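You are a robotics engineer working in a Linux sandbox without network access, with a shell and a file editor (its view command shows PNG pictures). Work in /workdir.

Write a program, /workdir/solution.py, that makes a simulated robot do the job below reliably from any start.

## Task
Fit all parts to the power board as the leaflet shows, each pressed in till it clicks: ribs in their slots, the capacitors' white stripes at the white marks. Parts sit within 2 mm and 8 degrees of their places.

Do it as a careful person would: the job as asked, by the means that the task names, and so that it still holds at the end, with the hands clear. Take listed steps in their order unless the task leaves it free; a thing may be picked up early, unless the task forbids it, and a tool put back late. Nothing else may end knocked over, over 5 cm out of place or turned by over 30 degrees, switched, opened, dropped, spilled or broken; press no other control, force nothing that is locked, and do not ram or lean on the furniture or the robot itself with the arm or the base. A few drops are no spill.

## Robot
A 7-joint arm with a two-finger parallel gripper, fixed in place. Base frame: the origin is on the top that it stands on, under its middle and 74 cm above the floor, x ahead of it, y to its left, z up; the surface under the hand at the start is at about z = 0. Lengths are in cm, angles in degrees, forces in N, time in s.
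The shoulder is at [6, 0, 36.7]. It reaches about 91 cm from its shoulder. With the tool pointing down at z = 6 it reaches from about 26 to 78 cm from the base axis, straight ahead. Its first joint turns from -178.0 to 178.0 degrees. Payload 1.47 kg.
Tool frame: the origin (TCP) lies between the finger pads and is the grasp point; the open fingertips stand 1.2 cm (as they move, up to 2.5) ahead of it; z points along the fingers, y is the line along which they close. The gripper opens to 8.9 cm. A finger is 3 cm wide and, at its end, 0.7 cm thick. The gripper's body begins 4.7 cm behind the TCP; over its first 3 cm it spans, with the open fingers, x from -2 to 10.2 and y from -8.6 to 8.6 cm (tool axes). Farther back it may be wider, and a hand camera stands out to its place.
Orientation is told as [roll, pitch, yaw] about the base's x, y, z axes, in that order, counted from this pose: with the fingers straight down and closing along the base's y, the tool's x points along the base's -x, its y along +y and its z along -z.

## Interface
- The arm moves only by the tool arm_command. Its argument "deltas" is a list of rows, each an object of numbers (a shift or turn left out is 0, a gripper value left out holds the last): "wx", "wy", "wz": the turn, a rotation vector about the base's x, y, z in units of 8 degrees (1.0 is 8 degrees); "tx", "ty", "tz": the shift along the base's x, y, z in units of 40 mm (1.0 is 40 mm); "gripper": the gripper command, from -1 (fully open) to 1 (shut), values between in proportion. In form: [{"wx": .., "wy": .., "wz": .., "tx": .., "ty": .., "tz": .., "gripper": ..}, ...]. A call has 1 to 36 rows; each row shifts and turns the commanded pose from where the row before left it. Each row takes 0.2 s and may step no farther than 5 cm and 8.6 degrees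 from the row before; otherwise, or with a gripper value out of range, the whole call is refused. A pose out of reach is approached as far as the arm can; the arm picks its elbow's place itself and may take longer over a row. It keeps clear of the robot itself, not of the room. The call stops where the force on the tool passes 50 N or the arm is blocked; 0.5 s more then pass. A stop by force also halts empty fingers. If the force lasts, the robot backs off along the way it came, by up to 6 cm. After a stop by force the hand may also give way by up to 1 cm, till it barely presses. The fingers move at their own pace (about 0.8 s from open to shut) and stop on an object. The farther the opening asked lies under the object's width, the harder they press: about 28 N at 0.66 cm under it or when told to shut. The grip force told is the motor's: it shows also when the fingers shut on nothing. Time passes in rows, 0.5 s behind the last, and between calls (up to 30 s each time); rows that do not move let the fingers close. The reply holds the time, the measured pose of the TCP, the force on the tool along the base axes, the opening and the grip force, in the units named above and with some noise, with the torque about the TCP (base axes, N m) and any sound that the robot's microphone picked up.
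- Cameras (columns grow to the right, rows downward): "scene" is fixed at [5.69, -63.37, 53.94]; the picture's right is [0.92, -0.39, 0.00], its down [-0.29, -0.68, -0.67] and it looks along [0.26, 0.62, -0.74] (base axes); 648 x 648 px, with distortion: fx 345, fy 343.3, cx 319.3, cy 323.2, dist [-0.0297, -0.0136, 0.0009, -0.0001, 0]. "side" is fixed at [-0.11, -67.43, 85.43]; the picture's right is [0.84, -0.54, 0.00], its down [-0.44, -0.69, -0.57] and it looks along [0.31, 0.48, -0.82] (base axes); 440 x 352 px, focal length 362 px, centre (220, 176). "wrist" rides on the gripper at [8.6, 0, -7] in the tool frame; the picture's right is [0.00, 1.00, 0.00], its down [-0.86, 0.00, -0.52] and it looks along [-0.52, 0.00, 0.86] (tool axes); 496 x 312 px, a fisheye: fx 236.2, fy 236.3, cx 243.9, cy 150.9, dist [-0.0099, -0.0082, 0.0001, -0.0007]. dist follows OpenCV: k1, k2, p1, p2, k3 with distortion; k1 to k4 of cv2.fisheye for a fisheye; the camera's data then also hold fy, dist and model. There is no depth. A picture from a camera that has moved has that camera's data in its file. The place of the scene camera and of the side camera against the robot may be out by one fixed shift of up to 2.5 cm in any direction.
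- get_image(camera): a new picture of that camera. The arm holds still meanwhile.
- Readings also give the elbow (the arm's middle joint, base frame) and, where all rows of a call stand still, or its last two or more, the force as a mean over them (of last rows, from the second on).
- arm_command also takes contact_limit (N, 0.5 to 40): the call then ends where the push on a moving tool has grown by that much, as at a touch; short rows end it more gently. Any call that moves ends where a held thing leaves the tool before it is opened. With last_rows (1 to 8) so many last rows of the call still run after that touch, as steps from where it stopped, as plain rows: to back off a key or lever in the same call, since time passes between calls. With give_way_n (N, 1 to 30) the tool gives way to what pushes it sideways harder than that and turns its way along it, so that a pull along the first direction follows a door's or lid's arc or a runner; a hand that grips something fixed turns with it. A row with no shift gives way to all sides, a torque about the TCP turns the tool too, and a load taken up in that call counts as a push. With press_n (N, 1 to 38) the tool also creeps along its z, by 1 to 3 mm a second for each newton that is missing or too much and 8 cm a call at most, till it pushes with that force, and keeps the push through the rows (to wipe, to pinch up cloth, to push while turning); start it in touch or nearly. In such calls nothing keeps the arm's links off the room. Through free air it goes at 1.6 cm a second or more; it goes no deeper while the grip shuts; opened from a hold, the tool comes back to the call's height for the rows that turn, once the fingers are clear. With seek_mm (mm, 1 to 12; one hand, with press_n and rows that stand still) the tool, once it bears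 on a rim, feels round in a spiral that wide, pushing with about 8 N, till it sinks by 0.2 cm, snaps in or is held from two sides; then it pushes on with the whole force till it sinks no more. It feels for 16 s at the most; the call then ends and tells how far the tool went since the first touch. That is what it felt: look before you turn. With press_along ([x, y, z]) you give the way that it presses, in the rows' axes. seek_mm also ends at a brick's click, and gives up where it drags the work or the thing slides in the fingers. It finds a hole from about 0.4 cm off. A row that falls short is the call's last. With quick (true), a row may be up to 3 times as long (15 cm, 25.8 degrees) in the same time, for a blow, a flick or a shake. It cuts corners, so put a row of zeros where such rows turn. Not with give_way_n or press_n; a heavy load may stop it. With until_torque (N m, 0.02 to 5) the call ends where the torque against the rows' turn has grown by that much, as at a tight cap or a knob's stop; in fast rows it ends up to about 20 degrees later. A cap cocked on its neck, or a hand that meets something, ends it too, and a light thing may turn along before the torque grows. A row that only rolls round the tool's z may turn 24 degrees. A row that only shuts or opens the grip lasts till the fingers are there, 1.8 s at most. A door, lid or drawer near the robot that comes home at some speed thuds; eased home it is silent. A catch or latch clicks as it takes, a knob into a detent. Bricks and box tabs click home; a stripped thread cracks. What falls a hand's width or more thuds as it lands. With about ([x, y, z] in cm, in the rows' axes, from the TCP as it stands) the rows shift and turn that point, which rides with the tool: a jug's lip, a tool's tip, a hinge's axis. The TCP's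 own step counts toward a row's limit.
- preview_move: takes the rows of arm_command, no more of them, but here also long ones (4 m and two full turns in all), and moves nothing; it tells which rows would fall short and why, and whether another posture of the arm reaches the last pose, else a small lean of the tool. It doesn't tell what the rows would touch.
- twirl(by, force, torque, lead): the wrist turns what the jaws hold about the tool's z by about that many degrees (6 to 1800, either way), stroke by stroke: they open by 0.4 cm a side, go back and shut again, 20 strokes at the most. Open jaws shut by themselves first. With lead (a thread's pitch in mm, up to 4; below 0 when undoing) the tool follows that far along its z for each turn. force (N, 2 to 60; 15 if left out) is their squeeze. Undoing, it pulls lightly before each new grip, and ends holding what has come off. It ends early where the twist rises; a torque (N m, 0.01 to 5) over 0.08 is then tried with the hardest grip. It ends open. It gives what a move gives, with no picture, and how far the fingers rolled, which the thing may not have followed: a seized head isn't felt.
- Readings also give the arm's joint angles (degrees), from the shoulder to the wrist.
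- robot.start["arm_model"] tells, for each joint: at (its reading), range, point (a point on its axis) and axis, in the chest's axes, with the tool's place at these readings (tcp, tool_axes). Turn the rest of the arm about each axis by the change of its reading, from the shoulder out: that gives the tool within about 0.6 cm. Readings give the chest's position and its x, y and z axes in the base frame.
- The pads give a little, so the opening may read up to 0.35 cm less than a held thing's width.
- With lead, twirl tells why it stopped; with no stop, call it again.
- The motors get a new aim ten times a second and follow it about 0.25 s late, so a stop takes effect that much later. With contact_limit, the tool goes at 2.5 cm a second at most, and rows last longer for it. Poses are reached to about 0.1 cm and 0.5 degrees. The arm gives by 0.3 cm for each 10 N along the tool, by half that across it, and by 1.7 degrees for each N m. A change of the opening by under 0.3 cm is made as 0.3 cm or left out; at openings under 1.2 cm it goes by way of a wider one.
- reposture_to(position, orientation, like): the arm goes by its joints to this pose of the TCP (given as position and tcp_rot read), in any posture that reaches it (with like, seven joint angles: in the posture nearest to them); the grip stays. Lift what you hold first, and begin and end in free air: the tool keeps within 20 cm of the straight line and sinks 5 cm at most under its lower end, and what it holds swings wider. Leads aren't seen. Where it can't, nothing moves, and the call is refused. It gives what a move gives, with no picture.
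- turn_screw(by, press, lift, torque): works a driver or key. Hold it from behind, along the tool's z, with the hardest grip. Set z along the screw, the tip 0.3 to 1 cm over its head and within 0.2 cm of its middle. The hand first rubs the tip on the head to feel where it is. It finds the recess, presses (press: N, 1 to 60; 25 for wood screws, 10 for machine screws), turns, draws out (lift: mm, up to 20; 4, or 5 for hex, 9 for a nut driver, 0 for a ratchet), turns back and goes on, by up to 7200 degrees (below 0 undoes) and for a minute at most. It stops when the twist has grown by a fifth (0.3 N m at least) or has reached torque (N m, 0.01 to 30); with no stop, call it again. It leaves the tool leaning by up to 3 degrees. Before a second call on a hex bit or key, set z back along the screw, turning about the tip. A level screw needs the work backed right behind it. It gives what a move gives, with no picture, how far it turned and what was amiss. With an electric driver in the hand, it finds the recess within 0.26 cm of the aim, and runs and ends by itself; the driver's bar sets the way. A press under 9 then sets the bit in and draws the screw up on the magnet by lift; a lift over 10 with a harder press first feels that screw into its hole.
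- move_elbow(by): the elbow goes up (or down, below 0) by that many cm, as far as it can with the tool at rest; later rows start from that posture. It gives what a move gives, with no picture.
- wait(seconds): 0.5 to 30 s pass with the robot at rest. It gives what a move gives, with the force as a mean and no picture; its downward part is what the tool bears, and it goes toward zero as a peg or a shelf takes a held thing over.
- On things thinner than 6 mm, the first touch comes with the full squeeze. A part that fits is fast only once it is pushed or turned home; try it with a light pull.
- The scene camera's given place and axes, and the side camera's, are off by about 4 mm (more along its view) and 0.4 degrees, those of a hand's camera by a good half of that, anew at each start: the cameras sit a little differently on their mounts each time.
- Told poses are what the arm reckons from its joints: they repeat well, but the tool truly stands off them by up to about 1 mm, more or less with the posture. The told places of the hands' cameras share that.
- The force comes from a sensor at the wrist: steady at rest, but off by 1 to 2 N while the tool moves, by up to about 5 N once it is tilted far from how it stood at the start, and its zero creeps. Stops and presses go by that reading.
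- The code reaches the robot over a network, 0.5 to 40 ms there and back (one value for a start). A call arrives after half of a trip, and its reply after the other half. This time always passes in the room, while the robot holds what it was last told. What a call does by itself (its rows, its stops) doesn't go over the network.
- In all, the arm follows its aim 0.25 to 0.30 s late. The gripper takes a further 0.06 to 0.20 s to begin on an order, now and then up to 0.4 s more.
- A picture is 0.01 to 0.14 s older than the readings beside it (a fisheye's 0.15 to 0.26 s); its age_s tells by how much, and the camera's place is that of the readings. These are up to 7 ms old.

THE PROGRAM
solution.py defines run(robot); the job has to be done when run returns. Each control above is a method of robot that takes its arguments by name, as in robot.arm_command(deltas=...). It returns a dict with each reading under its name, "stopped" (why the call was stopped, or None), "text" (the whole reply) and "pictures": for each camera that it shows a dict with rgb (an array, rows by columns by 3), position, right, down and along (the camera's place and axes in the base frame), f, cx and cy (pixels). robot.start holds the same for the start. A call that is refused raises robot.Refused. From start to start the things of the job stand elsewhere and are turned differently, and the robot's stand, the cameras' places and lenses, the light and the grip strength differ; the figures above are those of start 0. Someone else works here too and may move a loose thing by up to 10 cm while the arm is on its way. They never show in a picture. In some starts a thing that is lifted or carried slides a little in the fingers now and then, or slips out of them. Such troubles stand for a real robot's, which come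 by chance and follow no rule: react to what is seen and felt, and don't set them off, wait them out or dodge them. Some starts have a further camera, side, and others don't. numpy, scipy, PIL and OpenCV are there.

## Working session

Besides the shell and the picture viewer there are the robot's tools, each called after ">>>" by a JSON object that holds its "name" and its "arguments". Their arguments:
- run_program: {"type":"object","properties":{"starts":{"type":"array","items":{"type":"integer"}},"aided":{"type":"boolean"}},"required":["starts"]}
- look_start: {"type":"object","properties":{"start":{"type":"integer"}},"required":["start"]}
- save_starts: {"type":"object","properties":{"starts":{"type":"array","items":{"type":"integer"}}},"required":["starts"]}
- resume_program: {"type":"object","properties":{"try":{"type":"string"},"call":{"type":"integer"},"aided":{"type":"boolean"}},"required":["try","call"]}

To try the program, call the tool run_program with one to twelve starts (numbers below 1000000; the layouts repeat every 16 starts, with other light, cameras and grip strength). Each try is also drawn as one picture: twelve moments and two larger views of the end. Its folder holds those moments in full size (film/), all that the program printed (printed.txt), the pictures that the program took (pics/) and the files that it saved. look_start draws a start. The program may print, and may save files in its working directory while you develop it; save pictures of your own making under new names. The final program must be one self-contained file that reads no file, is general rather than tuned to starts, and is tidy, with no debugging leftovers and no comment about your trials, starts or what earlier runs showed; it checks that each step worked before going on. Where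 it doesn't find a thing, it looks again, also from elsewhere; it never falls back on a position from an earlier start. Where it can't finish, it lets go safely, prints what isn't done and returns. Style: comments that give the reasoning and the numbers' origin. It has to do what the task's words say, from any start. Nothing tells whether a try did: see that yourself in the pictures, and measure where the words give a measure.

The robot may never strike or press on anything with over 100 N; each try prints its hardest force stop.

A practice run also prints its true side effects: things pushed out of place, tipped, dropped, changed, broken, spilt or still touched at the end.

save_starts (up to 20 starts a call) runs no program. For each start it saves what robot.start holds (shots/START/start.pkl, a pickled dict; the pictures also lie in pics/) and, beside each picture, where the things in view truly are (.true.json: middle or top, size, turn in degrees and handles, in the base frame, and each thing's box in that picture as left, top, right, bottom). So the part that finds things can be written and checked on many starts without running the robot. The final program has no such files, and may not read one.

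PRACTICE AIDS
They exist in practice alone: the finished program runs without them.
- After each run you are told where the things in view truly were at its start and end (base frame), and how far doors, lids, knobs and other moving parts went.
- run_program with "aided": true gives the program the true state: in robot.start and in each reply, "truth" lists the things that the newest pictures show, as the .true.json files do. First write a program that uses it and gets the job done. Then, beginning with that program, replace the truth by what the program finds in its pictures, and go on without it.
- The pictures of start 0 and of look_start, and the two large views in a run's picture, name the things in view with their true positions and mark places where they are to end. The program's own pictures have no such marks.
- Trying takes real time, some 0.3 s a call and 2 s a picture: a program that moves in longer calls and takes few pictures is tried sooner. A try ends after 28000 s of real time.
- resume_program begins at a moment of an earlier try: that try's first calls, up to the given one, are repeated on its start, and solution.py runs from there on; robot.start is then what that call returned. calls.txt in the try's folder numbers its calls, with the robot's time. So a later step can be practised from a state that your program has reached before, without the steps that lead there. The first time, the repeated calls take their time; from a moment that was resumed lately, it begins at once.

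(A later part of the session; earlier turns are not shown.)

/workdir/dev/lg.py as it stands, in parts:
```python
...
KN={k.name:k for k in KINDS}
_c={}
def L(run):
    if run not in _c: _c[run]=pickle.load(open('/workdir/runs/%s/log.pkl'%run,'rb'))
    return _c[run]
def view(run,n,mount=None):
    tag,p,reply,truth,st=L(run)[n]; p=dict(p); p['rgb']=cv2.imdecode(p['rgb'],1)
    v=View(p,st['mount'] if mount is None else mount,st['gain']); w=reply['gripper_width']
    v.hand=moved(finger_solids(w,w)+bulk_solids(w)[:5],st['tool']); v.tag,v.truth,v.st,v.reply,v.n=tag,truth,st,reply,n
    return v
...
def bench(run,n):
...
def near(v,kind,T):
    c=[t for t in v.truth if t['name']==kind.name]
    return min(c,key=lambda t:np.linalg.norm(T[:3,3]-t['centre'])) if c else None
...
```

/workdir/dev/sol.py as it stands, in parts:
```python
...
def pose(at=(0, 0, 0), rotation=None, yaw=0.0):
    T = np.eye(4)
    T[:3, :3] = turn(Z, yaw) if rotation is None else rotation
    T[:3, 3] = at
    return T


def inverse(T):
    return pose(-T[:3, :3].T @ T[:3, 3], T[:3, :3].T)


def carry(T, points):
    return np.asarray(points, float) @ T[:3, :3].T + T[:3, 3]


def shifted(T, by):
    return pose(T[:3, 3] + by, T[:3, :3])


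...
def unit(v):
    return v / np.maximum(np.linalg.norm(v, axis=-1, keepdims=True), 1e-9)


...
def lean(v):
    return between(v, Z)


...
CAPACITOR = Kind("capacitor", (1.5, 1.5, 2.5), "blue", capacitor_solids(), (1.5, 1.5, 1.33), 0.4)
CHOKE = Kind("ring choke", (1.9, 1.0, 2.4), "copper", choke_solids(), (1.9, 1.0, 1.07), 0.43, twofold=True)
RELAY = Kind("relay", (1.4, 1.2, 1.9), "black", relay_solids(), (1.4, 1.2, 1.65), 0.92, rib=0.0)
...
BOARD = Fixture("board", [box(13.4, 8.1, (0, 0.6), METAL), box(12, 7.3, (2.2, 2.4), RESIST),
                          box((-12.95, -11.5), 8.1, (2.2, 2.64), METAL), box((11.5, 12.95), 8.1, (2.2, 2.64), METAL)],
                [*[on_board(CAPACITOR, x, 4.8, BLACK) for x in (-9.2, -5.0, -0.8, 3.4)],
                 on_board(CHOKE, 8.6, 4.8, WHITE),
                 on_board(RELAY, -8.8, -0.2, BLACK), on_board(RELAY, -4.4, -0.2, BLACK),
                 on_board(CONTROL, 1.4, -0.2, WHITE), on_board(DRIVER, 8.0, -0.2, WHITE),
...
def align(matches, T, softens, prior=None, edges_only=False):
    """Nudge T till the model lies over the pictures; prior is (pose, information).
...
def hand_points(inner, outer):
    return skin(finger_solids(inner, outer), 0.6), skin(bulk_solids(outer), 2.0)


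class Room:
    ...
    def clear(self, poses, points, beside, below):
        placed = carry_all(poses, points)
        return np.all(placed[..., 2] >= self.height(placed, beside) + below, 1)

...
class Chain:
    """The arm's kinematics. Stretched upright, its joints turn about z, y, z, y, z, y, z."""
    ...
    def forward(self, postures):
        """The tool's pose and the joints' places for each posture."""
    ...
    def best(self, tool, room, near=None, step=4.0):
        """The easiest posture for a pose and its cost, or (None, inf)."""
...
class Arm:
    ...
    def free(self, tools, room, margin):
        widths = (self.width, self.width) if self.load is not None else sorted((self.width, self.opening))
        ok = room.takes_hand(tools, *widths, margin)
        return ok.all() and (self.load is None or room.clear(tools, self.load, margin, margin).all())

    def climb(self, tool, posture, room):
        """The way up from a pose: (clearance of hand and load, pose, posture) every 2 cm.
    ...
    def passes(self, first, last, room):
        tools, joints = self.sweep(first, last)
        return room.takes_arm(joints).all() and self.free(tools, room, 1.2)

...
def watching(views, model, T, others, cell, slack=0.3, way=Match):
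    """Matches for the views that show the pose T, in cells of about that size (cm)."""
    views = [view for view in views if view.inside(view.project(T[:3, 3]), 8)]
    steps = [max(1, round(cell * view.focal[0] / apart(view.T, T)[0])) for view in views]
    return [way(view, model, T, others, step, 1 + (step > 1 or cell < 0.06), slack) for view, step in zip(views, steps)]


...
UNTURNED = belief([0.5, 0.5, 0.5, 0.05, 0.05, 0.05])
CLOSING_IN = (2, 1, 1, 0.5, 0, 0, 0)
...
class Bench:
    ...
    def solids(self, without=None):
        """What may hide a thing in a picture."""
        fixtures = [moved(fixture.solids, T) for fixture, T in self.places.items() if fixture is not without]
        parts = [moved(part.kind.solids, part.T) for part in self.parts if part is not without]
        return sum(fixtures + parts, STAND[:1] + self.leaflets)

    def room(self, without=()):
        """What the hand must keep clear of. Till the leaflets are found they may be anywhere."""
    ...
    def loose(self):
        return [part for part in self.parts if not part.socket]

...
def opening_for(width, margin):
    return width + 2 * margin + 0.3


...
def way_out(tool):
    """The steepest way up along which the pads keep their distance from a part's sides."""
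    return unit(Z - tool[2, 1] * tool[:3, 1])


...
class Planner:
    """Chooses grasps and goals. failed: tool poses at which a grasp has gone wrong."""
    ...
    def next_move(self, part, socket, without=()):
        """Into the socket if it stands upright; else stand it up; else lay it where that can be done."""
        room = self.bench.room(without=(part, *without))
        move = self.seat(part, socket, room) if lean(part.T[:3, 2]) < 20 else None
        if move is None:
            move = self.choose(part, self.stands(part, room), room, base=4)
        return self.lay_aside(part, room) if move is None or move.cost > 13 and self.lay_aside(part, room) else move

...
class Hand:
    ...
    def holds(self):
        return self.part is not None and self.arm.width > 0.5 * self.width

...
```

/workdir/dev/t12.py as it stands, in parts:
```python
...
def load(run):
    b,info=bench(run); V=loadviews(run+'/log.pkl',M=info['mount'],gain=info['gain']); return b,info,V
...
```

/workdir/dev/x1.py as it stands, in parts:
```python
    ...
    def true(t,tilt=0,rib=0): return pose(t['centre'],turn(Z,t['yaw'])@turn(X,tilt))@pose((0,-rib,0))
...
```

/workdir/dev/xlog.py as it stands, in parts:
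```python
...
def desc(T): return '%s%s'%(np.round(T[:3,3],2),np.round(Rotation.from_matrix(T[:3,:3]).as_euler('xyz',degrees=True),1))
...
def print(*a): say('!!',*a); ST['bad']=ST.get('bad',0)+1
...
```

>>> {"name": "run_program", "arguments": {"starts": [0,2,3,4,5,7,8,10], "aided": true}}

```text
start 0: the program ran to its end; ended at 2143 s after 1068 calls; force stops 0; side effects: none; picture: runs/015_start0/film.png
truly, at the start (base frame, cm): capacitor middle [31.8, 11.7, 1.5], turned 72.0 degrees; capacitor middle [45.6, -7.7, 1.5], turned 94.0 degrees; capacitor middle [39.0, -9.4, 3.4], turned -15.0 degrees; capacitor middle [41.2, 4.7, 1.5], turned 167.0 degrees; ring choke middle [53.8, 0.9, 0.9], turned -88.0 degrees; relay middle [12.3, -24.4, 1.3], turned -110.0 degrees; relay middle [27.8, -13.9, 1.8], turned -102.0 degrees; control card middle [26.6, -59.8, 3.2], turned -120.0 degrees; driver card middle [29.8, -54.3, 3.2], turned -120.0 degrees; orange fuse middle [26.0, -52.1, 2.6], turned -120.0 degrees; orange fuse middle [19.3, -55.6, 2.6], turned -120.0 degrees; yellow fuse middle [22.8, -57.6, 2.6], turned -120.0 degrees; orange fuse middle [22.5, -50.0, 2.6], turned -120.0 degrees; short terminal block middle [44.0, -38.4, 1.1], turned 140.0 degrees; long terminal block middle [16.7, -32.1, 0.8], turned 107.0 degrees; power board leaflet middle [58.2, -29.0, 13.3], turned -90.0 degrees
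truly, at the end (base frame, cm): capacitor middle [38.9, -28.2, 4.9], turned -90.0 degrees; capacitor middle [38.9, -32.4, 4.9], turned -90.0 degrees; capacitor middle [39.0, -19.7, 4.9], turned -94.0 degrees; capacitor middle [38.9, -24.0, 4.9], turned -86.0 degrees; ring choke middle [38.9, -37.6, 4.8], turned 90.0 degrees; relay middle [34.0, -20.2, 4.3], turned -91.0 degrees; relay middle [27.8, -13.9, 1.8], turned -102.0 degrees; control card middle [26.6, -59.8, 3.2], turned -120.0 degrees; driver card middle [29.8, -54.3, 3.2], turned -120.0 degrees; orange fuse middle [26.0, -52.1, 2.6], turned -120.0 degrees; orange fuse middle [19.3, -55.6, 2.6], turned -120.0 degrees; yellow fuse middle [22.8, -57.6, 2.6], turned -120.0 degrees; orange fuse middle [22.5, -50.0, 2.6], turned -120.0 degrees; short terminal block middle [44.0, -38.4, 1.1], turned 140.0 degrees; long terminal block middle [16.7, -32.1, 0.8], turned 107.0 degrees; ferrite core middle [23.3, -70.0, 1.6], turned -96.0 degrees
END fitted 6 troubles 5 sim 2143 real 2325

start 2: the program ran to its end; ended at 1591 s after 1019 calls; force stops 0; side effects: none; picture: runs/015_start2/film.png
truly, at the start (base frame, cm): capacitor middle [65.6, -43.0, 1.5], turned 20.0 degrees; capacitor middle [48.6, -51.8, 1.5], turned -178.0 degrees; capacitor middle [48.6, -47.0, 1.5], turned -125.0 degrees; capacitor middle [54.2, -17.5, 1.5], turned 87.0 degrees; ring choke middle [63.4, -51.9, 0.9], turned -81.0 degrees; relay middle [36.1, -24.6, 1.6], turned 81.0 degrees; relay middle [35.5, -15.0, 1.3], turned -170.0 degrees; control card middle [-1.1, -30.2, 3.2], turned 153.0 degrees; driver card middle [4.7, -33.1, 3.2], turned 153.0 degrees; orange fuse middle [6.7, -29.2, 2.6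], turned 153.0 degrees; orange fuse middle [2.8, -22.7, 2.6], turned 153.0 degrees; yellow fuse middle [0.9, -26.3, 2.6], turned 153.0 degrees; orange fuse middle [8.5, -25.6, 2.6], turned 153.0 degrees; short terminal block middle [-3.4, -24.9, 1.3], turned -99.0 degrees; long terminal block middle [22.2, -18.5, 0.8], turned -92.0 degrees
truly, at the end (base frame, cm): capacitor middle [27.6, -38.9, 4.9], turned 180.0 degrees; capacitor middle [31.8, -38.9, 4.9], turned -179.0 degrees; capacitor middle [40.2, -38.9, 4.9], turned -178.0 degrees; capacitor middle [36.0, -38.9, 4.9], turned 180.0 degrees; ring choke middle [22.4, -38.9, 4.8], turned -1.0 degrees; relay middle [35.4, -34.0, 4.3], turned 180.0 degrees; relay middle [39.8, -34.1, 4.3], turned 180.0 degrees; control card middle [29.6, -34.0, 4.7], turned 180.0 degrees; driver card middle [23.1, -34.0, 4.8], turned 179.0 degrees; orange fuse middle [40.2, -30.9, 4.1], turned 0.0 degrees; orange fuse middle [35.4, -28.2, 4.1], turned 0.0 degrees; yellow fuse middle [35.4, -30.9, 4.1], turned 0.0 degrees; orange fuse middle [40.2, -28.2, 4.1], turned 180.0 degrees; short terminal block middle [28.8, -29.8, 3.9], turned -180.0 degrees; long terminal block middle [23.0, -29.8, 3.9], turned -180.0 degrees; power board leaflet middle [20.8, -53.9, 13.3], turned 172.0 degrees
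END fitted 15 troubles 2 sim 1591 real 1637

start 3: the program ran to its end; ended at 650 s after 423 calls; force stops 0; side effects: none; picture: runs/015_start3/film.png
truly, at the start (base frame, cm): capacitor middle [30.6, 76.3, 1.5], turned 61.0 degrees; capacitor middle [50.3, 67.6, 1.5], turned -11.0 degrees; capacitor middle [39.7, 62.9, 1.5], turned 93.0 degrees; capacitor middle [19.5, 65.7, 3.4], turned -94.0 degrees; ring choke middle [44.8, 51.5, 0.9], turned -22.0 degrees; relay middle [22.0, 57.6, 3.0], turned 40.0 degrees; relay middle [24.3, 47.6, 1.6], turned 153.0 degrees; control card middle [32.0, 13.7, 3.2], turned -90.0 degrees; driver card middle [32.0, 20.1, 3.2], turned -90.0 degrees; orange fuse middle [27.6, 20.1, 2.6], turned -90.0 degrees; orange fuse middle [23.6, 13.7, 2.6], turned -90.0 degrees; yellow fuse middle [27.6, 13.7, 2.6], turned -90.0 degrees; orange fuse middle [23.6, 20.1, 2.6], turned -90.0 degrees; short terminal block middle [18.3, 29.2, 0.8], turned -63.0 degrees; long terminal block middle [21.3, 37.6, 0.8], turned -114.0 degrees; kitting block middle [25.5, 16.9, 1.4], turned -90.0 degrees
truly, at the end (base frame, cm): capacitor middle [30.6, 76.3, 1.5], turned 61.0 degrees; capacitor middle [50.3, 67.6, 1.5], turned -11.0 degrees; capacitor middle [11.9, 45.5, 1.5], turned -135.0 degrees; capacitor middle [38.9, 50.2, 4.9], turned -90.0 degrees; ring choke middle [44.8, 51.5, 0.9], turned -22.0 degrees; relay middle [22.0, 57.6, 3.0], turned 40.0 degrees; relay middle [24.3, 47.6, 1.6], turned 153.0 degrees; control card middle [32.0, 13.7, 3.2], turned -90.0 degrees; driver card middle [32.0, 20.1, 3.2], turned -90.0 degrees; orange fuse middle [27.6, 20.1, 2.6], turned -90.0 degrees; orange fuse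 middle [23.6, 13.7, 2.6], turned -90.0 degrees; yellow fuse middle [27.6, 13.7, 2.6], turned -90.0 degrees; orange fuse middle [23.6, 20.1, 2.6], turned -90.0 degrees; short terminal block middle [18.3, 29.2, 0.8], turned -63.0 degrees; long terminal block middle [21.3, 37.6, 0.8], turned -114.0 degrees; kitting block middle [21.4, 61.9, 1.3], turned -64.0 degrees
END fitted 1 troubles 21 sim 650 real 698

start 4: the program ran to its end; ended at 1382 s after 887 calls; force stops 1, the hardest at 50 N; side effects: none; picture: runs/015_start4/film.png
truly, at the start (base frame, cm): capacitor middle [67.6, -45.0, 1.5], turned 167.0 degrees; capacitor middle [54.8, -39.0, 3.4], turned 125.0 degrees; capacitor middle [47.0, -40.1, 2.2], turned 77.0 degrees; capacitor middle [59.0, -32.8, 3.4], turned 150.0 degrees; ring choke middle [38.6, -17.8, 0.9], turned -180.0 degrees; relay middle [69.2, -33.2, 1.3], turned -43.0 degrees; relay middle [45.5, -18.4, 1.3], turned -137.0 degrees; control card middle [-0.8, -41.2, 3.2], turned 164.0 degrees; driver card middle [5.4, -43.0, 3.2], turned 164.0 degrees; orange fuse middle [6.6, -38.8, 2.6], turned 164.0 degrees; orange fuse middle [1.6, -33.1, 2.6], turned 164.0 degrees; yellow fuse middle [0.5, -37.0, 2.6], turned 164.0 degrees; orange fuse middle [7.8, -34.9, 2.6], turned 164.0 degrees; short terminal block middle [23.7, -24.7, 0.8], turned -89.0 degrees; long terminal block middle [26.4, -44.8, 0.8], turned -73.0 degrees; power board leaflet middle [31.0, -58.2, 13.3], turned 180.0 degrees
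truly, at the end (base frame, cm): capacitor middle [31.8, -38.9, 5.0], turned -180.0 degrees; capacitor middle [36.0, -38.9, 4.9], turned -180.0 degrees; capacitor middle [27.6, -38.9, 4.9], turned -179.0 degrees; capacitor middle [40.2, -38.9, 4.9], turned 180.0 degrees; ring choke middle [22.4, -38.9, 4.8], turned 180.0 degrees; relay middle [35.4, -34.1, 4.3], turned 180.0 degrees; relay middle [39.8, -34.0, 4.3], turned 180.0 degrees; control card middle [29.6, -34.0, 4.7], turned 180.0 degrees; driver card middle [23.0, -34.0, 4.7], turned 180.0 degrees; orange fuse middle [40.2, -30.9, 4.1], turned 180.0 degrees; orange fuse middle [35.4, -28.2, 4.2], turned 0.0 degrees; yellow fuse middle [35.4, -30.9, 4.1], turned -180.0 degrees; orange fuse middle [40.2, -28.2, 4.1], turned 0.0 degrees; short terminal block middle [28.8, -29.8, 3.9], turned -180.0 degrees; long terminal block middle [23.0, -29.8, 3.9], turned -179.0 degrees; power board leaflet middle [31.0, -58.2, 13.3], turned 180.0 degrees
END fitted 15 troubles 1 sim 1382 real 1455

start 5: the program ran to its end; ended at 530 s after 355 calls; force stops 0; side effects: none; picture: runs/015_start5/film.png
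truly, at the start (base frame, cm): capacitor middle [80.5, 29.2, 1.5], turned -56.0 degrees; capacitor middle [73.6, 24.8, 1.5], turned 71.0 degrees; capacitor middle [60.3, 22.7, 3.4], turned -58.0 degrees; capacitor middle [71.5, 38.6, 1.5], turned 6.0 degrees; ring choke middle [55.3, 17.4, 1.2], turned 57.0 degrees; relay middle [32.0, 10.7, 1.3], turned 101.0 degrees; relay middle [38.9, 25.5, 1.3], turned 171.0 degrees; control card middle [29.4, -18.4, 3.2], turned -126.0 degrees; driver card middle [33.2, -13.2, 3.2], turned -126.0 degrees; orange fuse middle [29.5, -10.6, 2.6], turned -126.0 degrees; orange fuse middle [22.6, -13.5, 2.6], turned -126.0 degrees; yellow fuse middle [25.8, -15.8, 2.6], turned -126.0 degrees; orange fuse middle [26.3, -8.3, 2.6], turned -126.0 degrees; short terminal block middle [29.1, 15.9, 0.8], turned -26.0 degrees; long terminal block middle [26.6, 1.0, 0.8], turned -8.0 degrees; kitting block middle [58.6, 30.0, 1.3], turned -133.0 degrees
truly, at the end (base frame, cm): capacitor middle [80.5, 29.2, 1.5], turned -56.0 degrees; capacitor middle [52.9, 5.0, 5.0], turned -135.0 degrees; capacitor middle [55.9, 8.0, 4.9], turned -136.0 degrees; capacitor middle [50.0, 2.1, 5.0], turned -133.0 degrees; ring choke middle [55.3, 17.4, 1.2], turned 57.0 degrees; relay middle [32.0, 10.7, 1.3], turned 101.0 degrees; relay middle [38.9, 25.5, 1.3], turned 171.0 degrees; control card middle [29.4, -18.4, 3.2], turned -126.0 degrees; driver card middle [33.2, -13.2, 3.2], turned -126.0 degrees; orange fuse middle [29.5, -10.6, 2.6], turned -126.0 degrees; orange fuse middle [22.6, -13.5, 2.6], turned -126.0 degrees; yellow fuse middle [25.8, -15.8, 2.6], turned -126.0 degrees; orange fuse middle [26.3, -8.3, 2.6], turned -126.0 degrees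; short terminal block middle [29.1, 15.9, 0.8], turned -26.0 degrees; long terminal block middle [26.6, 1.0, 0.8], turned -8.0 degrees; power board leaflet middle [59.3, -12.2, 13.3], turned -130.0 degrees
END fitted 3 troubles 4 sim 530 real 636

start 7: the program ran to its end; ended at 1254 s after 860 calls; force stops 0; side effects: none; picture: runs/015_start7/film.png
truly, at the start (base frame, cm): capacitor middle [61.9, -54.2, 1.5], turned 148.0 degrees; capacitor middle [56.6, -47.3, 1.5], turned -171.0 degrees; capacitor middle [47.3, -45.0, 1.5], turned -34.0 degrees; capacitor middle [71.7, -31.2, 1.5], turned -15.0 degrees; ring choke middle [64.7, -41.2, 0.9], turned -173.0 degrees; relay middle [65.8, -18.5, 1.3], turned 2.0 degrees; relay middle [55.0, -19.9, 1.3], turned -87.0 degrees; control card middle [-1.3, -33.8, 3.2], turned 162.0 degrees; driver card middle [4.8, -35.8, 3.2], turned 162.0 degrees; orange fuse middle [6.2, -31.5, 2.6], turned 162.0 degrees; orange fuse middle [1.3, -25.8, 2.6], turned 162.0 degrees; yellow fuse middle [0.1, -29.6, 2.6], turned 162.0 degrees; orange fuse middle [7.4, -27.7, 2.6], turned 162.0 degrees; short terminal block middle [20.3, -44.6, 0.8], turned 163.0 degrees; long terminal block middle [12.4, -27.7, 1.3], turned 94.0 degrees; power board leaflet middle [31.0, -58.2, 13.3], turned 180.0 degrees
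truly, at the end (base frame, cm): capacitor middle [27.6, -38.9, 4.9], turned 179.0 degrees; capacitor middle [36.0, -38.9, 5.0], turned 180.0 degrees; capacitor middle [40.2, -38.9, 5.0], turned -178.0 degrees; capacitor middle [31.8, -38.9, 4.9], turned 180.0 degrees; ring choke middle [22.4, -38.9, 4.8], turned -1.0 degrees; relay middle [35.4, -34.0, 4.3], turned -180.0 degrees; relay middle [39.8, -34.1, 4.3], turned -180.0 degrees; control card middle [29.6, -34.0, 4.7], turned 180.0 degrees; driver card middle [23.0, -34.0, 4.7], turned 180.0 degrees; orange fuse middle [40.2, -30.9, 4.1], turned 0.0 degrees; orange fuse middle [35.4, -28.2, 4.1], turned 0.0 degrees; yellow fuse middle [35.4, -30.9, 4.1], turned 0.0 degrees; orange fuse middle [40.2, -28.2, 4.1], turned 0.0 degrees; short terminal block middle [28.8, -29.8, 3.9], turned -179.0 degrees; long terminal block middle [23.0, -29.8, 3.9], turned 180.0 degrees; power board leaflet middle [31.0, -58.2, 13.3], turned 180.0 degrees
END fitted 15 troubles 0 sim 1254 real 1281

start 8: the program ran to its end; ended at 1557 s after 1008 calls; force stops 0; side effects: none; picture: runs/015_start8/film.png
truly, at the start (base frame, cm): capacitor middle [73.6, 19.1, 1.5], turned -173.0 degrees; capacitor middle [81.2, 6.5, 1.5], turned 100.0 degrees; capacitor middle [65.9, -1.2, 1.5], turned -46.0 degrees; capacitor middle [65.6, 29.0, 1.5], turned -23.0 degrees; ring choke middle [32.3, 2.5, 0.9], turned 99.0 degrees; relay middle [42.8, 12.9, 1.3], turned -24.0 degrees; relay middle [39.2, 26.1, 1.3], turned -140.0 degrees; control card middle [25.7, -20.3, 3.2], turned -132.0 degrees; driver card middle [30.0, -15.6, 3.2], turned -132.0 degrees; orange fuse middle [26.7, -12.6, 2.6], turned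 -132.0 degrees; orange fuse middle [19.4, -14.7, 2.6], turned -132.0 degrees; yellow fuse middle [22.4, -17.3, 2.6], turned -132.0 degrees; orange fuse middle [23.7, -9.9, 2.6], turned -132.0 degrees; short terminal block middle [36.6, -21.9, 0.8], turned -141.0 degrees; long terminal block middle [58.2, -6.1, 0.8], turned -25.0 degrees; power board leaflet middle [62.0, -20.5, 13.3], turned -135.0 degrees
truly, at the end (base frame, cm): capacitor middle [55.9, 0.9, 4.9], turned -136.0 degrees; capacitor middle [50.0, -5.0, 4.9], turned -136.0 degrees; capacitor middle [47.0, -8.0, 4.9], turned -135.0 degrees; capacitor middle [52.9, -2.0, 4.9], turned -136.0 degrees; ring choke middle [43.3, -11.7, 4.8], turned 45.0 degrees; relay middle [52.2, 4.1, 4.3], turned -135.0 degrees; relay middle [49.1, 1.0, 4.3], turned -135.0 degrees; control card middle [44.9, -3.0, 4.7], turned -135.0 degrees; driver card middle [40.3, -7.8, 4.7], turned -135.0 degrees; orange fuse middle [50.3, 6.6, 4.1], turned 45.0 degrees; orange fuse middle [45.0, 5.1, 4.1], turned -135.0 degrees; yellow fuse middle [46.9, 3.2, 4.1], turned 45.0 degrees; orange fuse middle [48.4, 8.5, 4.1], turned -135.0 degrees; short terminal block middle [41.4, -0.7, 3.9], turned -135.0 degrees; long terminal block middle [37.3, -4.8, 3.9], turned -135.0 degrees; power board leaflet middle [62.0, -20.5, 13.3], turned -135.0 degrees
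END fitted 15 troubles 3 sim 1557 real 1588

start 10: the program ran to its end; ended at 540 s after 366 calls; force stops 0; side effects: none; picture: runs/015_start10/film.png
truly, at the start (base frame, cm): capacitor middle [81.7, 16.4, 1.5], turned 94.0 degrees; capacitor middle [72.7, 17.6, 1.9], turned -6.0 degrees; capacitor middle [70.7, 13.7, 1.5], turned 19.0 degrees; capacitor middle [79.4, 35.3, 1.5], turned -138.0 degrees; ring choke middle [58.6, 20.7, 1.7], turned 24.0 degrees; relay middle [44.7, 32.4, 1.3], turned 83.0 degrees; relay middle [46.5, 23.3, 1.3], turned -166.0 degrees; control card middle [30.0, -10.8, 3.2], turned -128.0 degrees; driver card middle [33.9, -5.7, 3.2], turned -128.0 degrees; orange fuse middle [30.4, -3.0, 2.6], turned -128.0 degrees; orange fuse middle [23.3, -5.6, 2.6], turned -128.0 degrees; yellow fuse middle [26.5, -8.1, 2.6], turned -128.0 degrees; orange fuse middle [27.2, -0.5, 2.6], turned -128.0 degrees; short terminal block middle [38.1, 19.1, 0.8], turned 29.0 degrees; long terminal block middle [33.3, 6.3, 1.1], turned 122.0 degrees; kitting block middle [26.8, -4.3, 1.4], turned -128.0 degrees
truly, at the end (base frame, cm): capacitor middle [81.7, 16.4, 1.5], turned 94.0 degrees; capacitor middle [59.4, 11.5, 4.9], turned -129.0 degrees; capacitor middle [33.0, 37.6, 1.5], turned -135.0 degrees; capacitor middle [79.4, 35.3, 1.5], turned -138.0 degrees; ring choke middle [58.7, 20.7, 1.6], turned 24.0 degrees; relay middle [44.7, 32.4, 1.3], turned 83.0 degrees; relay middle [46.5, 23.3, 1.3], turned -166.0 degrees; control card middle [30.0, -10.8, 3.2], turned -128.0 degrees; driver card middle [33.9, -5.7, 3.2], turned -128.0 degrees; orange fuse middle [30.4, -3.0, 2.6], turned -128.0 degrees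; orange fuse middle [23.3, -5.6, 2.6], turned -128.0 degrees; yellow fuse middle [26.5, -8.1, 2.6], turned -128.0 degrees; orange fuse middle [27.2, -0.5, 2.6], turned -128.0 degrees; short terminal block middle [38.1, 19.1, 0.8], turned 29.0 degrees; long terminal block middle [33.3, 6.3, 1.1], turned 122.0 degrees; kitting block middle [65.5, 26.2, 1.3], turned -135.0 degrees
END fitted 1 troubles 21 sim 540 real 612
```

```bash
cd /workdir/runs; head -12 /tmp/mon.txt | cut -c1-130; for s in 0 2 3 4 5 7 8 10; do echo "== $s"; grep '!!\|SLID' 015_start$s/log.txt | cut -c1-170 | awk '{k=$0; sub(/^ *[0-9]+ /,"",k); c[k]++; if(c[k]<=2) print}' ; done
```

```text
09:36:34
Mem:            3984         322        3527          13         362        3662
USER       PID %CPU %MEM    VSZ   RSS TTY      STAT START   TIME COMMAND
root         1  0.2  0.3  65976 13844 ?        S<Ll 03:00   1:10 /process_api --firecracker-init --addr 0.0.0.0:2024 --max-ws-buff
root      4466  0.2  0.0      0     0 ?        I    08:49   0:06 [kdamond.0]
09:38:34
Mem:            3984        2050        1777          13         384        1934
USER       PID %CPU %MEM    VSZ   RSS TTY      STAT START   TIME COMMAND
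== 0
1234 !! relay: it's nowhere to be seen
1234 !! No close look: can't get a view
1695 !! relay: it's nowhere to be seen
2121 !! Stopped: the relay can't be fitted
2143 !! Not fitted: relay, control card, driver card, yellow fuse, orange fuse, orange fuse, orange fuse, short terminal block, long terminal block
== 2
 188   hold #29 sh 0.50 e 0.49 aside 1.10 tip 4 gain 0.96 d [ 0.59  0.88 -0.  ] ERR[-0.29 -0.47  1.33] tilt 0/2 yaw 67 SLID[ 0.16 -0.04  2.23]
 190   hold #30 sh 0.28 e 0.63 aside 0.25 tip 0 gain 1.01 d [0.09 0.12 0.  ] ERR[-0.29 -0.58  1.13] tilt 0/2 yaw 67 SLID[0.16 0.02 2.15]
 214   hold #31 sh 0.27 e 0.66 aside 0.11 tip 0 gain 1.00 d [-0.04  0.01  0.  ] ERR[-0.34 -0.51  1.04] tilt 1/0 yaw 65 SLID[ 0.15 -0.06  2.07]
 238   hold #32 sh 0.29 e 0.62 aside 0.11 tip 1 gain 0.98 d [-0.03  0.02 -0.  ] ERR[-0.27 -0.4   0.71] tilt 0/1 yaw 64 SLID[ 0.26 -0.03  1.76]
 264 !! capacitor: it doesn't go down there
 270   hold #33 sh 0.29 e 0.56 aside 0.17 tip 0 gain 1.00 d [-0.05 -0.   -0.  ] ERR[0.2  0.46 0.58] tilt 0/1 yaw 63 SLID[0.18 0.04 1.62]
 650   hold #82 sh 0.27 e 0.86 aside 0.15 tip 1 gain 0.99 d [-0.01 -0.01  0.  ] ERR[0.34 0.47 0.09] tilt 0/7 yaw 1 SLID[0.27 0.16 0.37]
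 905   hold #114 sh 0.19 e 0.90 aside 0.45 tip 4 gain 0.96 d [0.33 0.28 0.  ] ERR[-0.01  0.11  0.17] tilt 0/4 yaw -0 SLID[0.33 0.08 0.26]
 906   hold #115 sh 0.17 e 0.91 aside 0.08 tip 3 gain 0.97 d [ 0.03  0.02 -0.  ] ERR[0.04 0.04 0.18] tilt 0/4 yaw -0 SLID[0.32 0.01 0.31]
 924 !! relay: stopped in row 4: the held thing left the tool; the commanded pose is now the measured one
1486   hold #176 sh 0.22 e 0.72 aside 0.14 tip 4 gain 0.94 d [0.04 0.05 0.  ] ERR[0.04 0.21 0.25] tilt 90/90 yaw -0 SLID[-0.07  0.13  0.34]
1591 !! All parts are fitted.
== 3
 126   hold #21 sh 0.32 e 0.67 aside 0.82 tip 3 gain 0.90 d [0.33 0.75 0.  ] ERR[0.04 0.35 0.37] tilt 0/1 yaw -1 SLID[ 0.02 -0.08  1.08]
 127   hold #22 sh 0.26 e 0.70 aside 0.10 tip 1 gain 0.96 d [-0.01  0.01  0.  ] ERR[0.01 0.36 0.41] tilt 0/1 yaw -1 SLID[ 0.   -0.05  1.13]
 153   hold #23 sh 0.25 e 0.71 aside 0.09 tip 0 gain 0.99 d [-0.03 -0.01  0.  ] ERR[-0.01  0.27  0.33] tilt 0/1 yaw -2 SLID[ 0.06 -0.02  1.04]
 182   hold #24 sh 0.32 e 0.71 aside 0.11 tip 8 gain 1.00 d [0.04 0.05 8.02] ERR[0.05 0.24 0.3 ] tilt 7/9 yaw -3 SLID[ 0.13 -0.07  1.07]
 184   hold #25 sh 0.31 e 0.60 aside 0.11 tip 0 gain 1.00 d [ 0.02  0.03 -0.  ] ERR[0.04 0.21 0.25] tilt 1/1 yaw -3 SLID[ 0.22 -0.06  1.08]
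 210 !! capacitor: it doesn't go down there
 214   hold #26 sh 0.33 e 0.56 aside 0.86 tip 3 gain 0.99 d [0.18 1.06 0.  ] ERR[ 0.02  0.14 -0.82] tilt 0/9 yaw -7 SLID[ 0.31 -0.03  1.06]
 215   hold #27 sh 0.35 e 0.51 aside 0.25 tip 13 gain 0.91 d [-0.17 -0.06  0.  ] ERR[-0.01 -0.   -0.74] tilt 0/9 yaw -7 SLID[ 0.3  -0.01  1.07]
 386 !! capacitor: no free way
 400 !! capacitor: no free way
 647 !! Stopped: the capacitor can't be fitted
 650 !! Not fitted: capacitor, capacitor, capacitor, ring choke, relay, relay, control card, driver card, yellow fuse, orange fuse, orange fuse, orange fuse, short termin
== 4
 491 !! ring choke: no free way
1382 !! All parts are fitted.
== 5
 400 !! capacitor: it's nowhere to be seen
 459 !! capacitor: it's nowhere to be seen
 519 !! Stopped: the capacitor can't be fitted
 530 !! Not fitted: capacitor, ring choke, relay, relay, control card, driver card, yellow fuse, orange fuse, orange fuse, orange fuse, short terminal block, long termina
== 7
1254 !! All parts are fitted.
== 8
 767 !! relay: it doesn't go down there
 968 !! relay: no free way
1407 !! long terminal block: the grip is 0.00 wide, not 3.00
1557 !! All parts are fitted.
== 10
 129 !! capacitor: stopped in row 2: the held thing left the tool; the commanded pose is now the measured one
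 307 !! capacitor: no free way
 321 !! capacitor: no free way
 537 !! Stopped: the capacitor can't be fitted
 540 !! Not fitted: capacitor, capacitor, capacitor, ring choke, relay, relay, control card, driver card, yellow fuse, orange fuse, orange fuse, orange fuse, short termin
```

```bash
cd /workdir
cd runs; cut -c1-180 015_start3/log.txt | sed -n '12,42p'
```

```text
 130   touch f [0. 1. 1.] off [0.06 0.08 1.41] 
 132   press f [-2. -1.  9.] off [0.03 0.2  0.97] 
 149   seek 3 f [-1. -0.  8.] off [0.02 0.17 0.86] 
 153   hold #23 sh 0.25 e 0.71 aside 0.09 tip 0 gain 0.99 d [-0.03 -0.01  0.  ] ERR[-0.01  0.27  0.33] tilt 0/1 yaw -2 SLID[ 0.06 -0.02  1.04]
 153   socket d [0.04 0.16] e 0.58
 158   touch f [0. 0. 0.] off [0.09 0.04 1.4 ] 
 159   press f [-2. -2. 10.] off [-0.1   0.07  0.98] 
 176   seek 5 f [-1.  0.  8.] off [-0.1  -0.05  0.89] 
 182   hold #24 sh 0.32 e 0.71 aside 0.11 tip 8 gain 1.00 d [0.04 0.05 8.02] ERR[0.05 0.24 0.3 ] tilt 7/9 yaw -3 SLID[ 0.13 -0.07  1.07]
 182   socket d [0.04 0.15] e 0.57
 184   hold #25 sh 0.31 e 0.60 aside 0.11 tip 0 gain 1.00 d [ 0.02  0.03 -0.  ] ERR[0.04 0.21 0.25] tilt 1/1 yaw -3 SLID[ 0.22 -0.06  1.08]
 184   socket d [0.03 0.07] e 0.54
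 188   touch f [0. 1. 0.] off [0.05 0.08 1.3 ] 
 190   press f [-2. -2.  9.] off [-0.09  0.11  0.87] 
 207   seek 7 f [-1.  0.  8.] off [-0.04 -0.09  0.8 ] 
 210 !! capacitor: it doesn't go down there
 214   hold #26 sh 0.33 e 0.56 aside 0.86 tip 3 gain 0.99 d [0.18 1.06 0.  ] ERR[ 0.02  0.14 -0.82] tilt 0/9 yaw -7 SLID[ 0.31 -0.03  1.06]
 214   socket d [ 0.05 -0.  ] e 0.72
 215   hold #27 sh 0.35 e 0.51 aside 0.25 tip 13 gain 0.91 d [-0.17 -0.06  0.  ] ERR[-0.01 -0.   -0.74] tilt 0/9 yaw -7 SLID[ 0.3  -0.01  1.07]
 215   socket d [0.05 0.04] e 0.73
 220   touch f [ 0. -0.  1.] off [-0.01 -0.01  0.02] 
 220   let go at [19.65 65.78  3.46] f [ 0. -0.  1.]
 238 EXAMINE [20. 66.  3.] #28-30 capac ERR[-0.04 -0.06 -0.07] tilt 31/31 yaw -13 []
 238 TAKE capacitor at [19. 65.  3.] cost 5.4 w 2.9 mg 0.60 lean 31->0 ring nests up
 251   hover #31 moved [ 0.05 -0.   -0.  ] ERR[ 0.01 -0.06 -0.07] tilt 31/31 yaw -13
 255   took #32 w 3.00 grip 28 
 262   hold #33 sh 0.27 e 0.70 aside 0.18 tip 1 gain 0.99 d [-0.    0.02 -0.  ] ERR[-0.04 -0.13 -0.07] tilt 0/1 yaw -10 
 262   socket d [0.08 0.04] e 0.50
 266   touch f [ 0. -0.  0.] off [-0.01 -0.07  0.59] 
 266   let go at [28.84 60.86  3.99] f [-0. -0. -0.]
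 294   stripe #37 turned 7.6 ERR[-0.01 -0.05  0.01] tilt 0/0 yaw -1
```

```bash
cd /workdir/runs; grep -n -m1 -B14 -A3 'no free way' 015_start3/log.txt | cut -c1-150; echo; grep -m1 -B7 -A8 'no free way' 015_start4/log.txt | cut -c1-150; echo; grep -m1 -B4 -A5 'no free way' 015_start8/log.txt | cut -c1-150
```

```text
51- 325     heard: snap
52- 326   bear  10@0.74 14@0.73 18@0.69 23@0.61 26@0.58 24@0.07 4@0.07 side N 4 drift 0.07 rot 0.7
53- 326   let go at [38.86 50.2   4.81] f [-1.  1.  3.]
54- 334   stripe #41 turned 0.2 ERR[ 0.06  0.04 -0.  ] tilt 0/1 yaw -0
55- 334 SOCKET 1 capacitor real 428
56- 347 EXAMINE [39. 63.  2.] #42-44 capac ERR[-0.    0.02  0.02] tilt 90/90 yaw 89 []
57- 347 TAKE capacitor at [40. 63.  2.] cost 10.7 w 2.9 mg 0.60 lean 20->20 table[12. 46.] lying
58- 356   hover #45 moved [-0.01  0.04 -0.  ] ERR[-0.02  0.06  0.02] tilt 90/90 yaw 89
59- 360   took #46 w 2.88 grip 28 
60- 368   hold #47 sh 0.52 e 0.31 aside 0.24 tip 5 gain 0.97 d [0.09 0.13 0.  ] ERR[ 0.06 -0.12 -0.08] tilt 90/90 yaw -70 
61- 372   touch f [ 0. -0.  1.] off [ 0.02  0.   -0.09] 
62- 372   let go at [12.02 45.5   1.4 ] f [ 0. -0.  0.]
63- 386 EXAMINE [12. 46.  1.] #48-50 capac ERR[-0.01  0.08  0.  ] tilt 90/90 yaw 180 []
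64- 386 TAKE capacitor at [12. 46.  2.] cost 7.7 w 2.9 mg 0.60 lean 60->30 ring nests up
65: 386 !! capacitor: no free way
66- 400 EXAMINE [12. 46.  2.] #51-53 capac ERR[-0.1   0.05  0.02] tilt 90/90 yaw 179 []
67- 400 TAKE capacitor at [12. 46.  2.] cost 7.7 w 2.9 mg 0.60 lean 60->30 ring nests up
68- 400 !! capacitor: no free way

 473     heard: snap
 474   bear  9@0.72 16@0.68 22@0.60 28@0.53 24@0.06 1@0.05 side N 4 drift 0.05 rot 0.8
 474   let go at [ 27.69 -38.77   4.81] f [ 1. -3. -0.]
 481   stripe #70 turned 0.5 ERR[0.02 0.08 0.  ] tilt 0/1 yaw -0
 481 SOCKET 4 ring choke real 545
 491 EXAMINE [ 38. -17.   2.] #71-73 ring  ERR[-0.12 -0.02  0.02] tilt 95/93 yaw 0 []
 491 TAKE ring choke at [ 38. -18.   1.] cost 10.2 w 3.4 mg 0.40 lean 50->45 table[ 53. -10.] up
 491 !! ring choke: no free way
 512 EXAMINE [ 38. -18.   1.] #74-76 ring  ERR[-0.07  0.05 -0.03] tilt 94/93 yaw 0 []
 512 TAKE ring choke at [ 39. -18.   1.] cost 10.3 w 3.4 mg 0.25 lean 64->30 table[ 53. -10.] up
 521   hover #77 moved [ 0.   -0.06  0.  ] ERR[-0.07 -0.01 -0.03] tilt 94/93 yaw 0
 525   took #78 w 3.69 grip 28 
 537   hold #79 sh 0.19 e 0.75 aside 0.08 tip 0 gain 0.99 d [ 0.03  0.04 -0.  ] ERR[-0.07  0.14 -0.08] tilt 0/1 yaw 0 
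 540   touch f [ 0. -0.  1.] off [ 0.03  0.02 -0.05] 
 540   let go at [ 53.03 -10.48   2.35] f [ 1. -0.  0.]
 543 TAKE ring choke at [ 53. -10.   2.] cost 0.9 w 1.4 mg 0.60 lean 0->0 board FINAL

 887 EXAMINE [  4. -28.   2.] #122-125  [('bla', 0.66), ('bla', 0.6)]
 933 EXAMINE [  8. -25.   1.] #126-129  [('bla', 0.66), ('cop', 0.6), ('bla', 0.59)]
 968 EXAMINE [39. 26.  1.] #130-132 relay ERR[0.03 0.18 0.04] tilt 90/90 yaw 0 []
 968 TAKE relay at [39. 26.  1.] cost 7.7 w 2.8 mg 0.60 lean 60->30 table[46. 22.] up
 968 !! relay: no free way
 984 EXAMINE [39. 26.  1.] #133-135 relay ERR[0.05 0.15 0.01] tilt 90/90 yaw 1 []
 984 TAKE relay at [39. 26.  1.] cost 7.8 w 2.8 mg 0.60 lean 45->45 table[46. 22.] up
 995   hover #136 moved [-0.11  0.03 -0.  ] ERR[-0.06  0.18  0.01] tilt 90/90 yaw 1
 999   took #137 w 2.80 grip 28 
1008   hold #138 sh 0.10 e 0.96 aside 0.16 tip 0 gain 1.06 d [0.08 0.07 0.  ] ERR[-0.01  0.12  0.08] tilt 0/1 yaw 0 
```

```bash
cd /workdir/dev; cat > t49.py <<'E'
from lg import *
for run,n,kind,k in (('015_start3',50,CAPACITOR,1),('015_start4',73,CHOKE,4),('015_start8',132,RELAY,6)):
    b=bench(run,n+1); st=L(run)[n][4]; a=b.arm; a.tool=a.aim=st['tool']; a.joints=st['joints']; a.robot.T=a.tool; a.robot.q=a.joints
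    pl=Planner(b); tg=view(run,n); 
    ms=[pl.next_move(p,BOARD.sockets[k]) for p in b.loose() if p.kind is kind]; m=min(filter(None,ms),key=lambda m:m.cost)
    part=m.part; tool=part.T@m.G; tips=carry(tool,hand_points(2.,2.)[0])[:,2].min()
    rise=max(3,carry(part.T,kind.corners)[...,2].max()+1-tips)*way_out(tool); a.opening=opening_for(m.width,m.margin); room=b.room(); t=shifted(tool,rise)
    goal,_=a.chain.best(t,room,a.joints,step=1.)
    ws=a.climb(a.aim,a.joints,room),a.climb(t,goal,room)
    print(run,'%.1f'%m.cost,desc(t),goal.round(0),'from',a.joints.round(0),'climb',[round(w[-1][0]) for w in ws],[len(w) for w in ws])
    for w in ws: print('   ends pass',[int(a.passes(s[2],s[2],room)) for s in w],[int(a.free(s[1][None],room,1.2)) for s in w], w[-1][2].round(0))
E
python3 t49.py
```

```text
015_start3 7.7 [10.07 47.42  6.65] rot [180.  -60.  -45.4] [111.  68. -16.  68. -17.  96. 149.] from [  61.   21.   17.  139.  -56.   12. -110.] climb [31, 30] [13, 14]
   ends pass [1, 1, 1, 1, 1, 1, 1, 1, 1, 1, 1, 1, 1] [1, 1, 1, 1, 1, 1, 1, 1, 1, 1, 1, 1, 1] [  50.  -15.   33.  132.    3.   47. -159.]
   ends pass [1, 0, 0, 0, 0, 0, 0, 0, 0, 0, 0, 0, 0, 0] [1, 1, 1, 1, 1, 1, 1, 1, 1, 1, 1, 1, 1, 1] [116.  44. -23.  69. -23. 116. 136.]
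015_start4 10.1 [ 38.48 -16.26   6.02] rot [179.7 -49.8 -89.4] [ 81.  79. -53. 146.  65.  21.  64.] from [-53.  21.  42. 143. 108. -21.  94.] climb [32, 21] [13, 10]
   ends pass [1, 1, 1, 1, 1, 1, 1, 1, 1, 1, 1, 1, 1] [1, 1, 1, 1, 1, 1, 1, 1, 1, 1, 1, 1, 1] [-93.  27.  90. 108. 140. -64.  50.]
   ends pass [0, 1, 1, 1, 1, 1, 1, 1, 1, 1] [0, 1, 1, 1, 1, 1, 1, 1, 1, 1] [ 98.  98. -89. 153.  63.  57.  43.]
015_start8 7.7 [37.97 27.76  6.22] rot [180.  -60.  -49.8] [115.  65. -50. 119.  -5.  48. 126.] from [   2.   20.   26.  146.  -65.    5. -130.] climb [31, 32] [13, 15]
   ends pass [1, 1, 1, 1, 1, 1, 1, 1, 1, 1, 1, 1, 1] [1, 1, 1, 1, 1, 1, 1, 1, 1, 1, 1, 1, 1] [ -45.   20.   90.  118.  -27.   50. -163.]
   ends pass [1, 0, 0, 0, 0, 0, 0, 0, 0, 0, 0, 0, 0, 0, 0] [1, 1, 1, 1, 1, 1, 1, 1, 1, 1, 1, 1, 1, 1, 1] [141.  37. -85. 121. -23.  72. 112.]
```

```bash
cd /workdir/dev; python3 - <<'E'
from lg import *
import json,glob
for s in range(16):
    th={}
    for f in glob.glob('/workdir/shots/%d/pics/*.true.json'%s):
        d=json.load(open(f)); d=d if isinstance(d,list) else d.get('things',d)
        for t in d:
            if t['name'] in KN: th[(t['name'],tuple(t['centre']))]=t
    sh=np.array(Chain(pickle.load(open('/workdir/shots/%d/start.pkl'%s,'rb'))).shoulder)
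    r=sorted([(np.linalg.norm(np.array(c)-sh),n,c,t['tilt']) for (n,c),t in th.items()],reverse=True)
    print(s,len(r),sh.round(1),' '.join('%s %.0f'%(n[:3],d) for d,n,c,t in r[:3]),'| near',' '.join('%s %.0f'%(n[:3],np.hypot(c[0]-6,c[1])) for d,n,c,t in r[-2:]),'| leaning',[(n[:3],t) for d,n,c,t in r if 6<t<84 or 96<t<174])
c=Chain(pickle.load(open('/workdir/shots/0/start.pkl','rb'))); print(np.linalg.norm(c.upper),np.linalg.norm(c.fore),c.hand,c.upper,c.fore,pickle.load(open('/workdir/shots/0/start.pkl','rb'))['arm_model']['range'])
for q4 in (0,10,15,20,25,32,40): 
    q=np.array([[0,0,0,q4,0,0,0.]]); T,J=c.forward(q); print(q4,np.linalg.norm(J[0,4]-c.shoulder).round(2))
E
```

```text
0 15 [ 6.   0.  36.7] con 72 yel 69 dri 68 | near rel 25 rel 26 | leaning [('sho', 97)]
1 15 [ 6.  -0.  36.7] cap 62 rel 62 con 59 | near rel 18 sho 16 | leaning [('lon', 77), ('rin', 104)]
2 15 [ 6.  -0.  36.7] rin 85 cap 81 cap 76 | near ora 26 ora 23 | leaning [('sho', 109)]
3 15 [ 6.   0.  36.7] cap 88 cap 88 cap 80 | near yel 26 ora 22 | leaning []
4 15 [ 6.  -0.  36.7] cap 84 rel 80 cap 71 | near ora 33 sho 30 | leaning [('cap', 98)]
5 15 [ 6.  -0.  36.7] cap 87 cap 84 cap 80 | near ora 22 ora 21 | leaning [('rin', 97)]
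6 15 [ 6.   0.  36.7] cap 87 cap 86 cap 85 | near ora 23 ora 21 | leaning [('rel', 65), ('rin', 109), ('sho', 103)]
7 15 [ 6.   0.  36.7] cap 85 cap 81 rin 80 | near ora 28 ora 26 | leaning [('lon', 105)]
8 15 [ 6.  -0.  36.7] cap 83 cap 79 cap 75 | near ora 20 ora 20 | leaning []
9 15 [ 6.  -0.  36.7] cap 80 cap 80 cap 72 | near ora 27 ora 24 | leaning []
10 15 [ 6.  -0.  36.7] cap 89 cap 85 cap 77 | near ora 21 ora 18 | leaning [('cap', 75)]
11 15 [ 6.  -0.  36.7] cap 87 cap 81 rin 80 | near yel 23 ora 20 | leaning []
12 15 [ 6.   0.  36.7] lon 80 con 75 yel 74 | near cap 31 rin 25 | leaning [('sho', 62), ('cap', 105)]
13 15 [ 6.   0.  36.7] rin 83 rel 80 cap 80 | near ora 28 lon 13 | leaning []
14 15 [ 6.   0.  36.7] cap 86 cap 81 cap 78 | near ora 28 ora 25 | leaning [('lon', 67)]
15 15 [ 6.   0.  36.7] cap 87 cap 79 cap 74 | near ora 31 sho 26 | leaning [('lon', 77), ('sho', 115)]
29.77311654076287 35.11330374658585 [-7.609  0.006 24.68 ] [ 5.254  0.003 29.306] [-7.748 -0.005 34.248] [[-175.0, 175.0], [-116.0, 118.0], [-175.0, 175.0], [-3.0, 181.0], [-175.0, 175.0], [-95.0, 178.0], [-175.0, 175.0]]
0 63.6
10 64.48
15 64.73
20 64.87
25 64.88
32 64.68
40 64.17
```

```bash
cd /workdir/dev; cat > t50.py <<'E'
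from lg import *
import lg
# for every reference / hold picture: fit from the true pose, record error in sight coordinates
out=[]
for s in (0,2,3,4,5,7,8,10):
    run='015_start%d'%s; Lg=L(run); ref=None
    for n,e in enumerate(Lg):
        st=e[4]
        if not st['held']: continue
        v=view(run,n); k=KN[st['held']]; tool=st['tool']; T=tool@st['hold']; t=near(v,k,T)
        if t is None: continue
        Tt=pose(np.array(t['centre'])-T[:3,:3]@(0,.1*(k.rib is not None),0),T[:3,:3])
        b=bench(run,n); isref='approach' not in v.tag
        ms=watching([v],k,Tt,b.solids(),0.05,0.8)
        if not ms: continue
        f=align(ms,Tt,CLOSING_IN,(Tt,UNTURNED))
        sight=unit(Tt[:3,3]-v.T[:3,3]); side=tool[:3,1]; ac=np.cross(side,sight); B=np.array([sight,ac,side])
        out.append(dict(run=run,n=n,kind=k.name,ref=isref,err=B@(f.T[:3,3]-Tt[:3,3]),bel=B@(T[:3,3]-Tt[:3,3]),fit=carry(inverse(tool),f.T[:3,3]),true=carry(inverse(tool),Tt[:3,3]),hold=st['hold'],share=f.share,edges=f.edges,lean=lean(-tool[:3,2]),w=e[2]['gripper_width'],up=tool[2,:3]))
    lg._c.clear()
pickle.dump(out,open('holds.pkl','wb'))
E
time python3 t50.py; python3 - <<'E'
import pickle,numpy as np
np.set_printoptions(suppress=True,precision=2,linewidth=200)
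o=pickle.load(open('/workdir/dev/holds.pkl','rb'))
for k in sorted({x['kind'] for x in o}):
  for ref in (True,False):
    e=np.array([x['err'] for x in o if x['kind']==k and x['ref']==ref]); b=np.array([x['bel'] for x in o if x['kind']==k and x['ref']==ref])
    print('%-20s %s n=%2d fit mean'%(k,'ref ' if ref else 'hold',len(e)),e.mean(0),'sd',e.std(0),'max',np.abs(e).max(0),'| believed sd',b.std(0) if ref else '')
E
```

```text
capacitor            ref  n=60 fit mean [ 0.51 -0.01 -0.03] sd [0.7  0.13 0.13] max [3.39 0.41 0.41] | believed sd [0.11 0.12 0.06]
capacitor            hold n=70 fit mean [ 0.25 -0.07 -0.02] sd [0.28 0.14 0.11] max [1.24 0.64 0.29] | believed sd 
control card         ref  n= 4 fit mean [-1.15 -0.2   0.  ] sd [0.41 0.15 0.05] max [1.59 0.43 0.07] | believed sd [0.06 0.11 0.03]
control card         hold n= 5 fit mean [-0.41 -0.24 -0.08] sd [0.38 0.13 0.07] max [0.96 0.36 0.18] | believed sd 
driver card          ref  n= 4 fit mean [-1.25 -0.26 -0.04] sd [0.24 0.06 0.06] max [1.53 0.35 0.12] | believed sd [0.08 0.13 0.03]
driver card          hold n= 5 fit mean [-0.79 -0.34 -0.04] sd [0.72 0.13 0.06] max [1.67 0.57 0.1 ] | believed sd 
long terminal block  ref  n=12 fit mean [ 0.24  0.01 -0.  ] sd [0.39 0.06 0.11] max [1.06 0.12 0.18] | believed sd [0.06 0.09 0.06]
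long terminal block  hold n=12 fit mean [ 0.21  0.   -0.04] sd [0.17 0.04 0.09] max [0.48 0.07 0.21] | believed sd 
orange fuse          ref  n=12 fit mean [ 0.09  0.04 -0.05] sd [0.34 0.11 0.17] max [0.61 0.23 0.53] | believed sd [0.07 0.07 0.07]
orange fuse          hold n=12 fit mean [-0.1  -0.01 -0.03] sd [0.44 0.02 0.11] max [1.45 0.08 0.28] | believed sd 
relay                ref  n=22 fit mean [ 0.05 -0.07 -0.06] sd [0.28 0.09 0.12] max [0.82 0.22 0.28] | believed sd [0.09 0.09 0.05]
relay                hold n=25 fit mean [ 0.25 -0.06 -0.01] sd [0.29 0.09 0.11] max [0.82 0.31 0.29] | believed sd 
ring choke           ref  n=12 fit mean [ 0.16 -0.01  0.02] sd [0.5  0.11 0.15] max [1.6  0.25 0.25] | believed sd [0.07 0.07 0.07]
ring choke           hold n=12 fit mean [ 0.18  0.04 -0.06] sd [0.2  0.06 0.1 ] max [0.63 0.12 0.2 ] | believed sd 
short terminal block ref  n=11 fit mean [ 0.02 -0.   -0.07] sd [0.29 0.05 0.16] max [0.76 0.09 0.38] | believed sd [0.06 0.06 0.07]
short terminal block hold n=11 fit mean [ 0.24 -0.03 -0.01] sd [0.13 0.07 0.08] max [0.41 0.15 0.16] | believed sd 
yellow fuse          ref  n= 4 fit mean [0.25 0.05 0.05] sd [0.28 0.07 0.04] max [0.71 0.16 0.09] | believed sd [0.04 0.02 0.02]
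yellow fuse          hold n= 4 fit mean [-0.13 -0.02 -0.05] sd [0.18 0.03 0.07] max [0.3  0.08 0.15] | believed sd 
real	0m23.167s
user	0m23.089s
sys	0m0.272s
```

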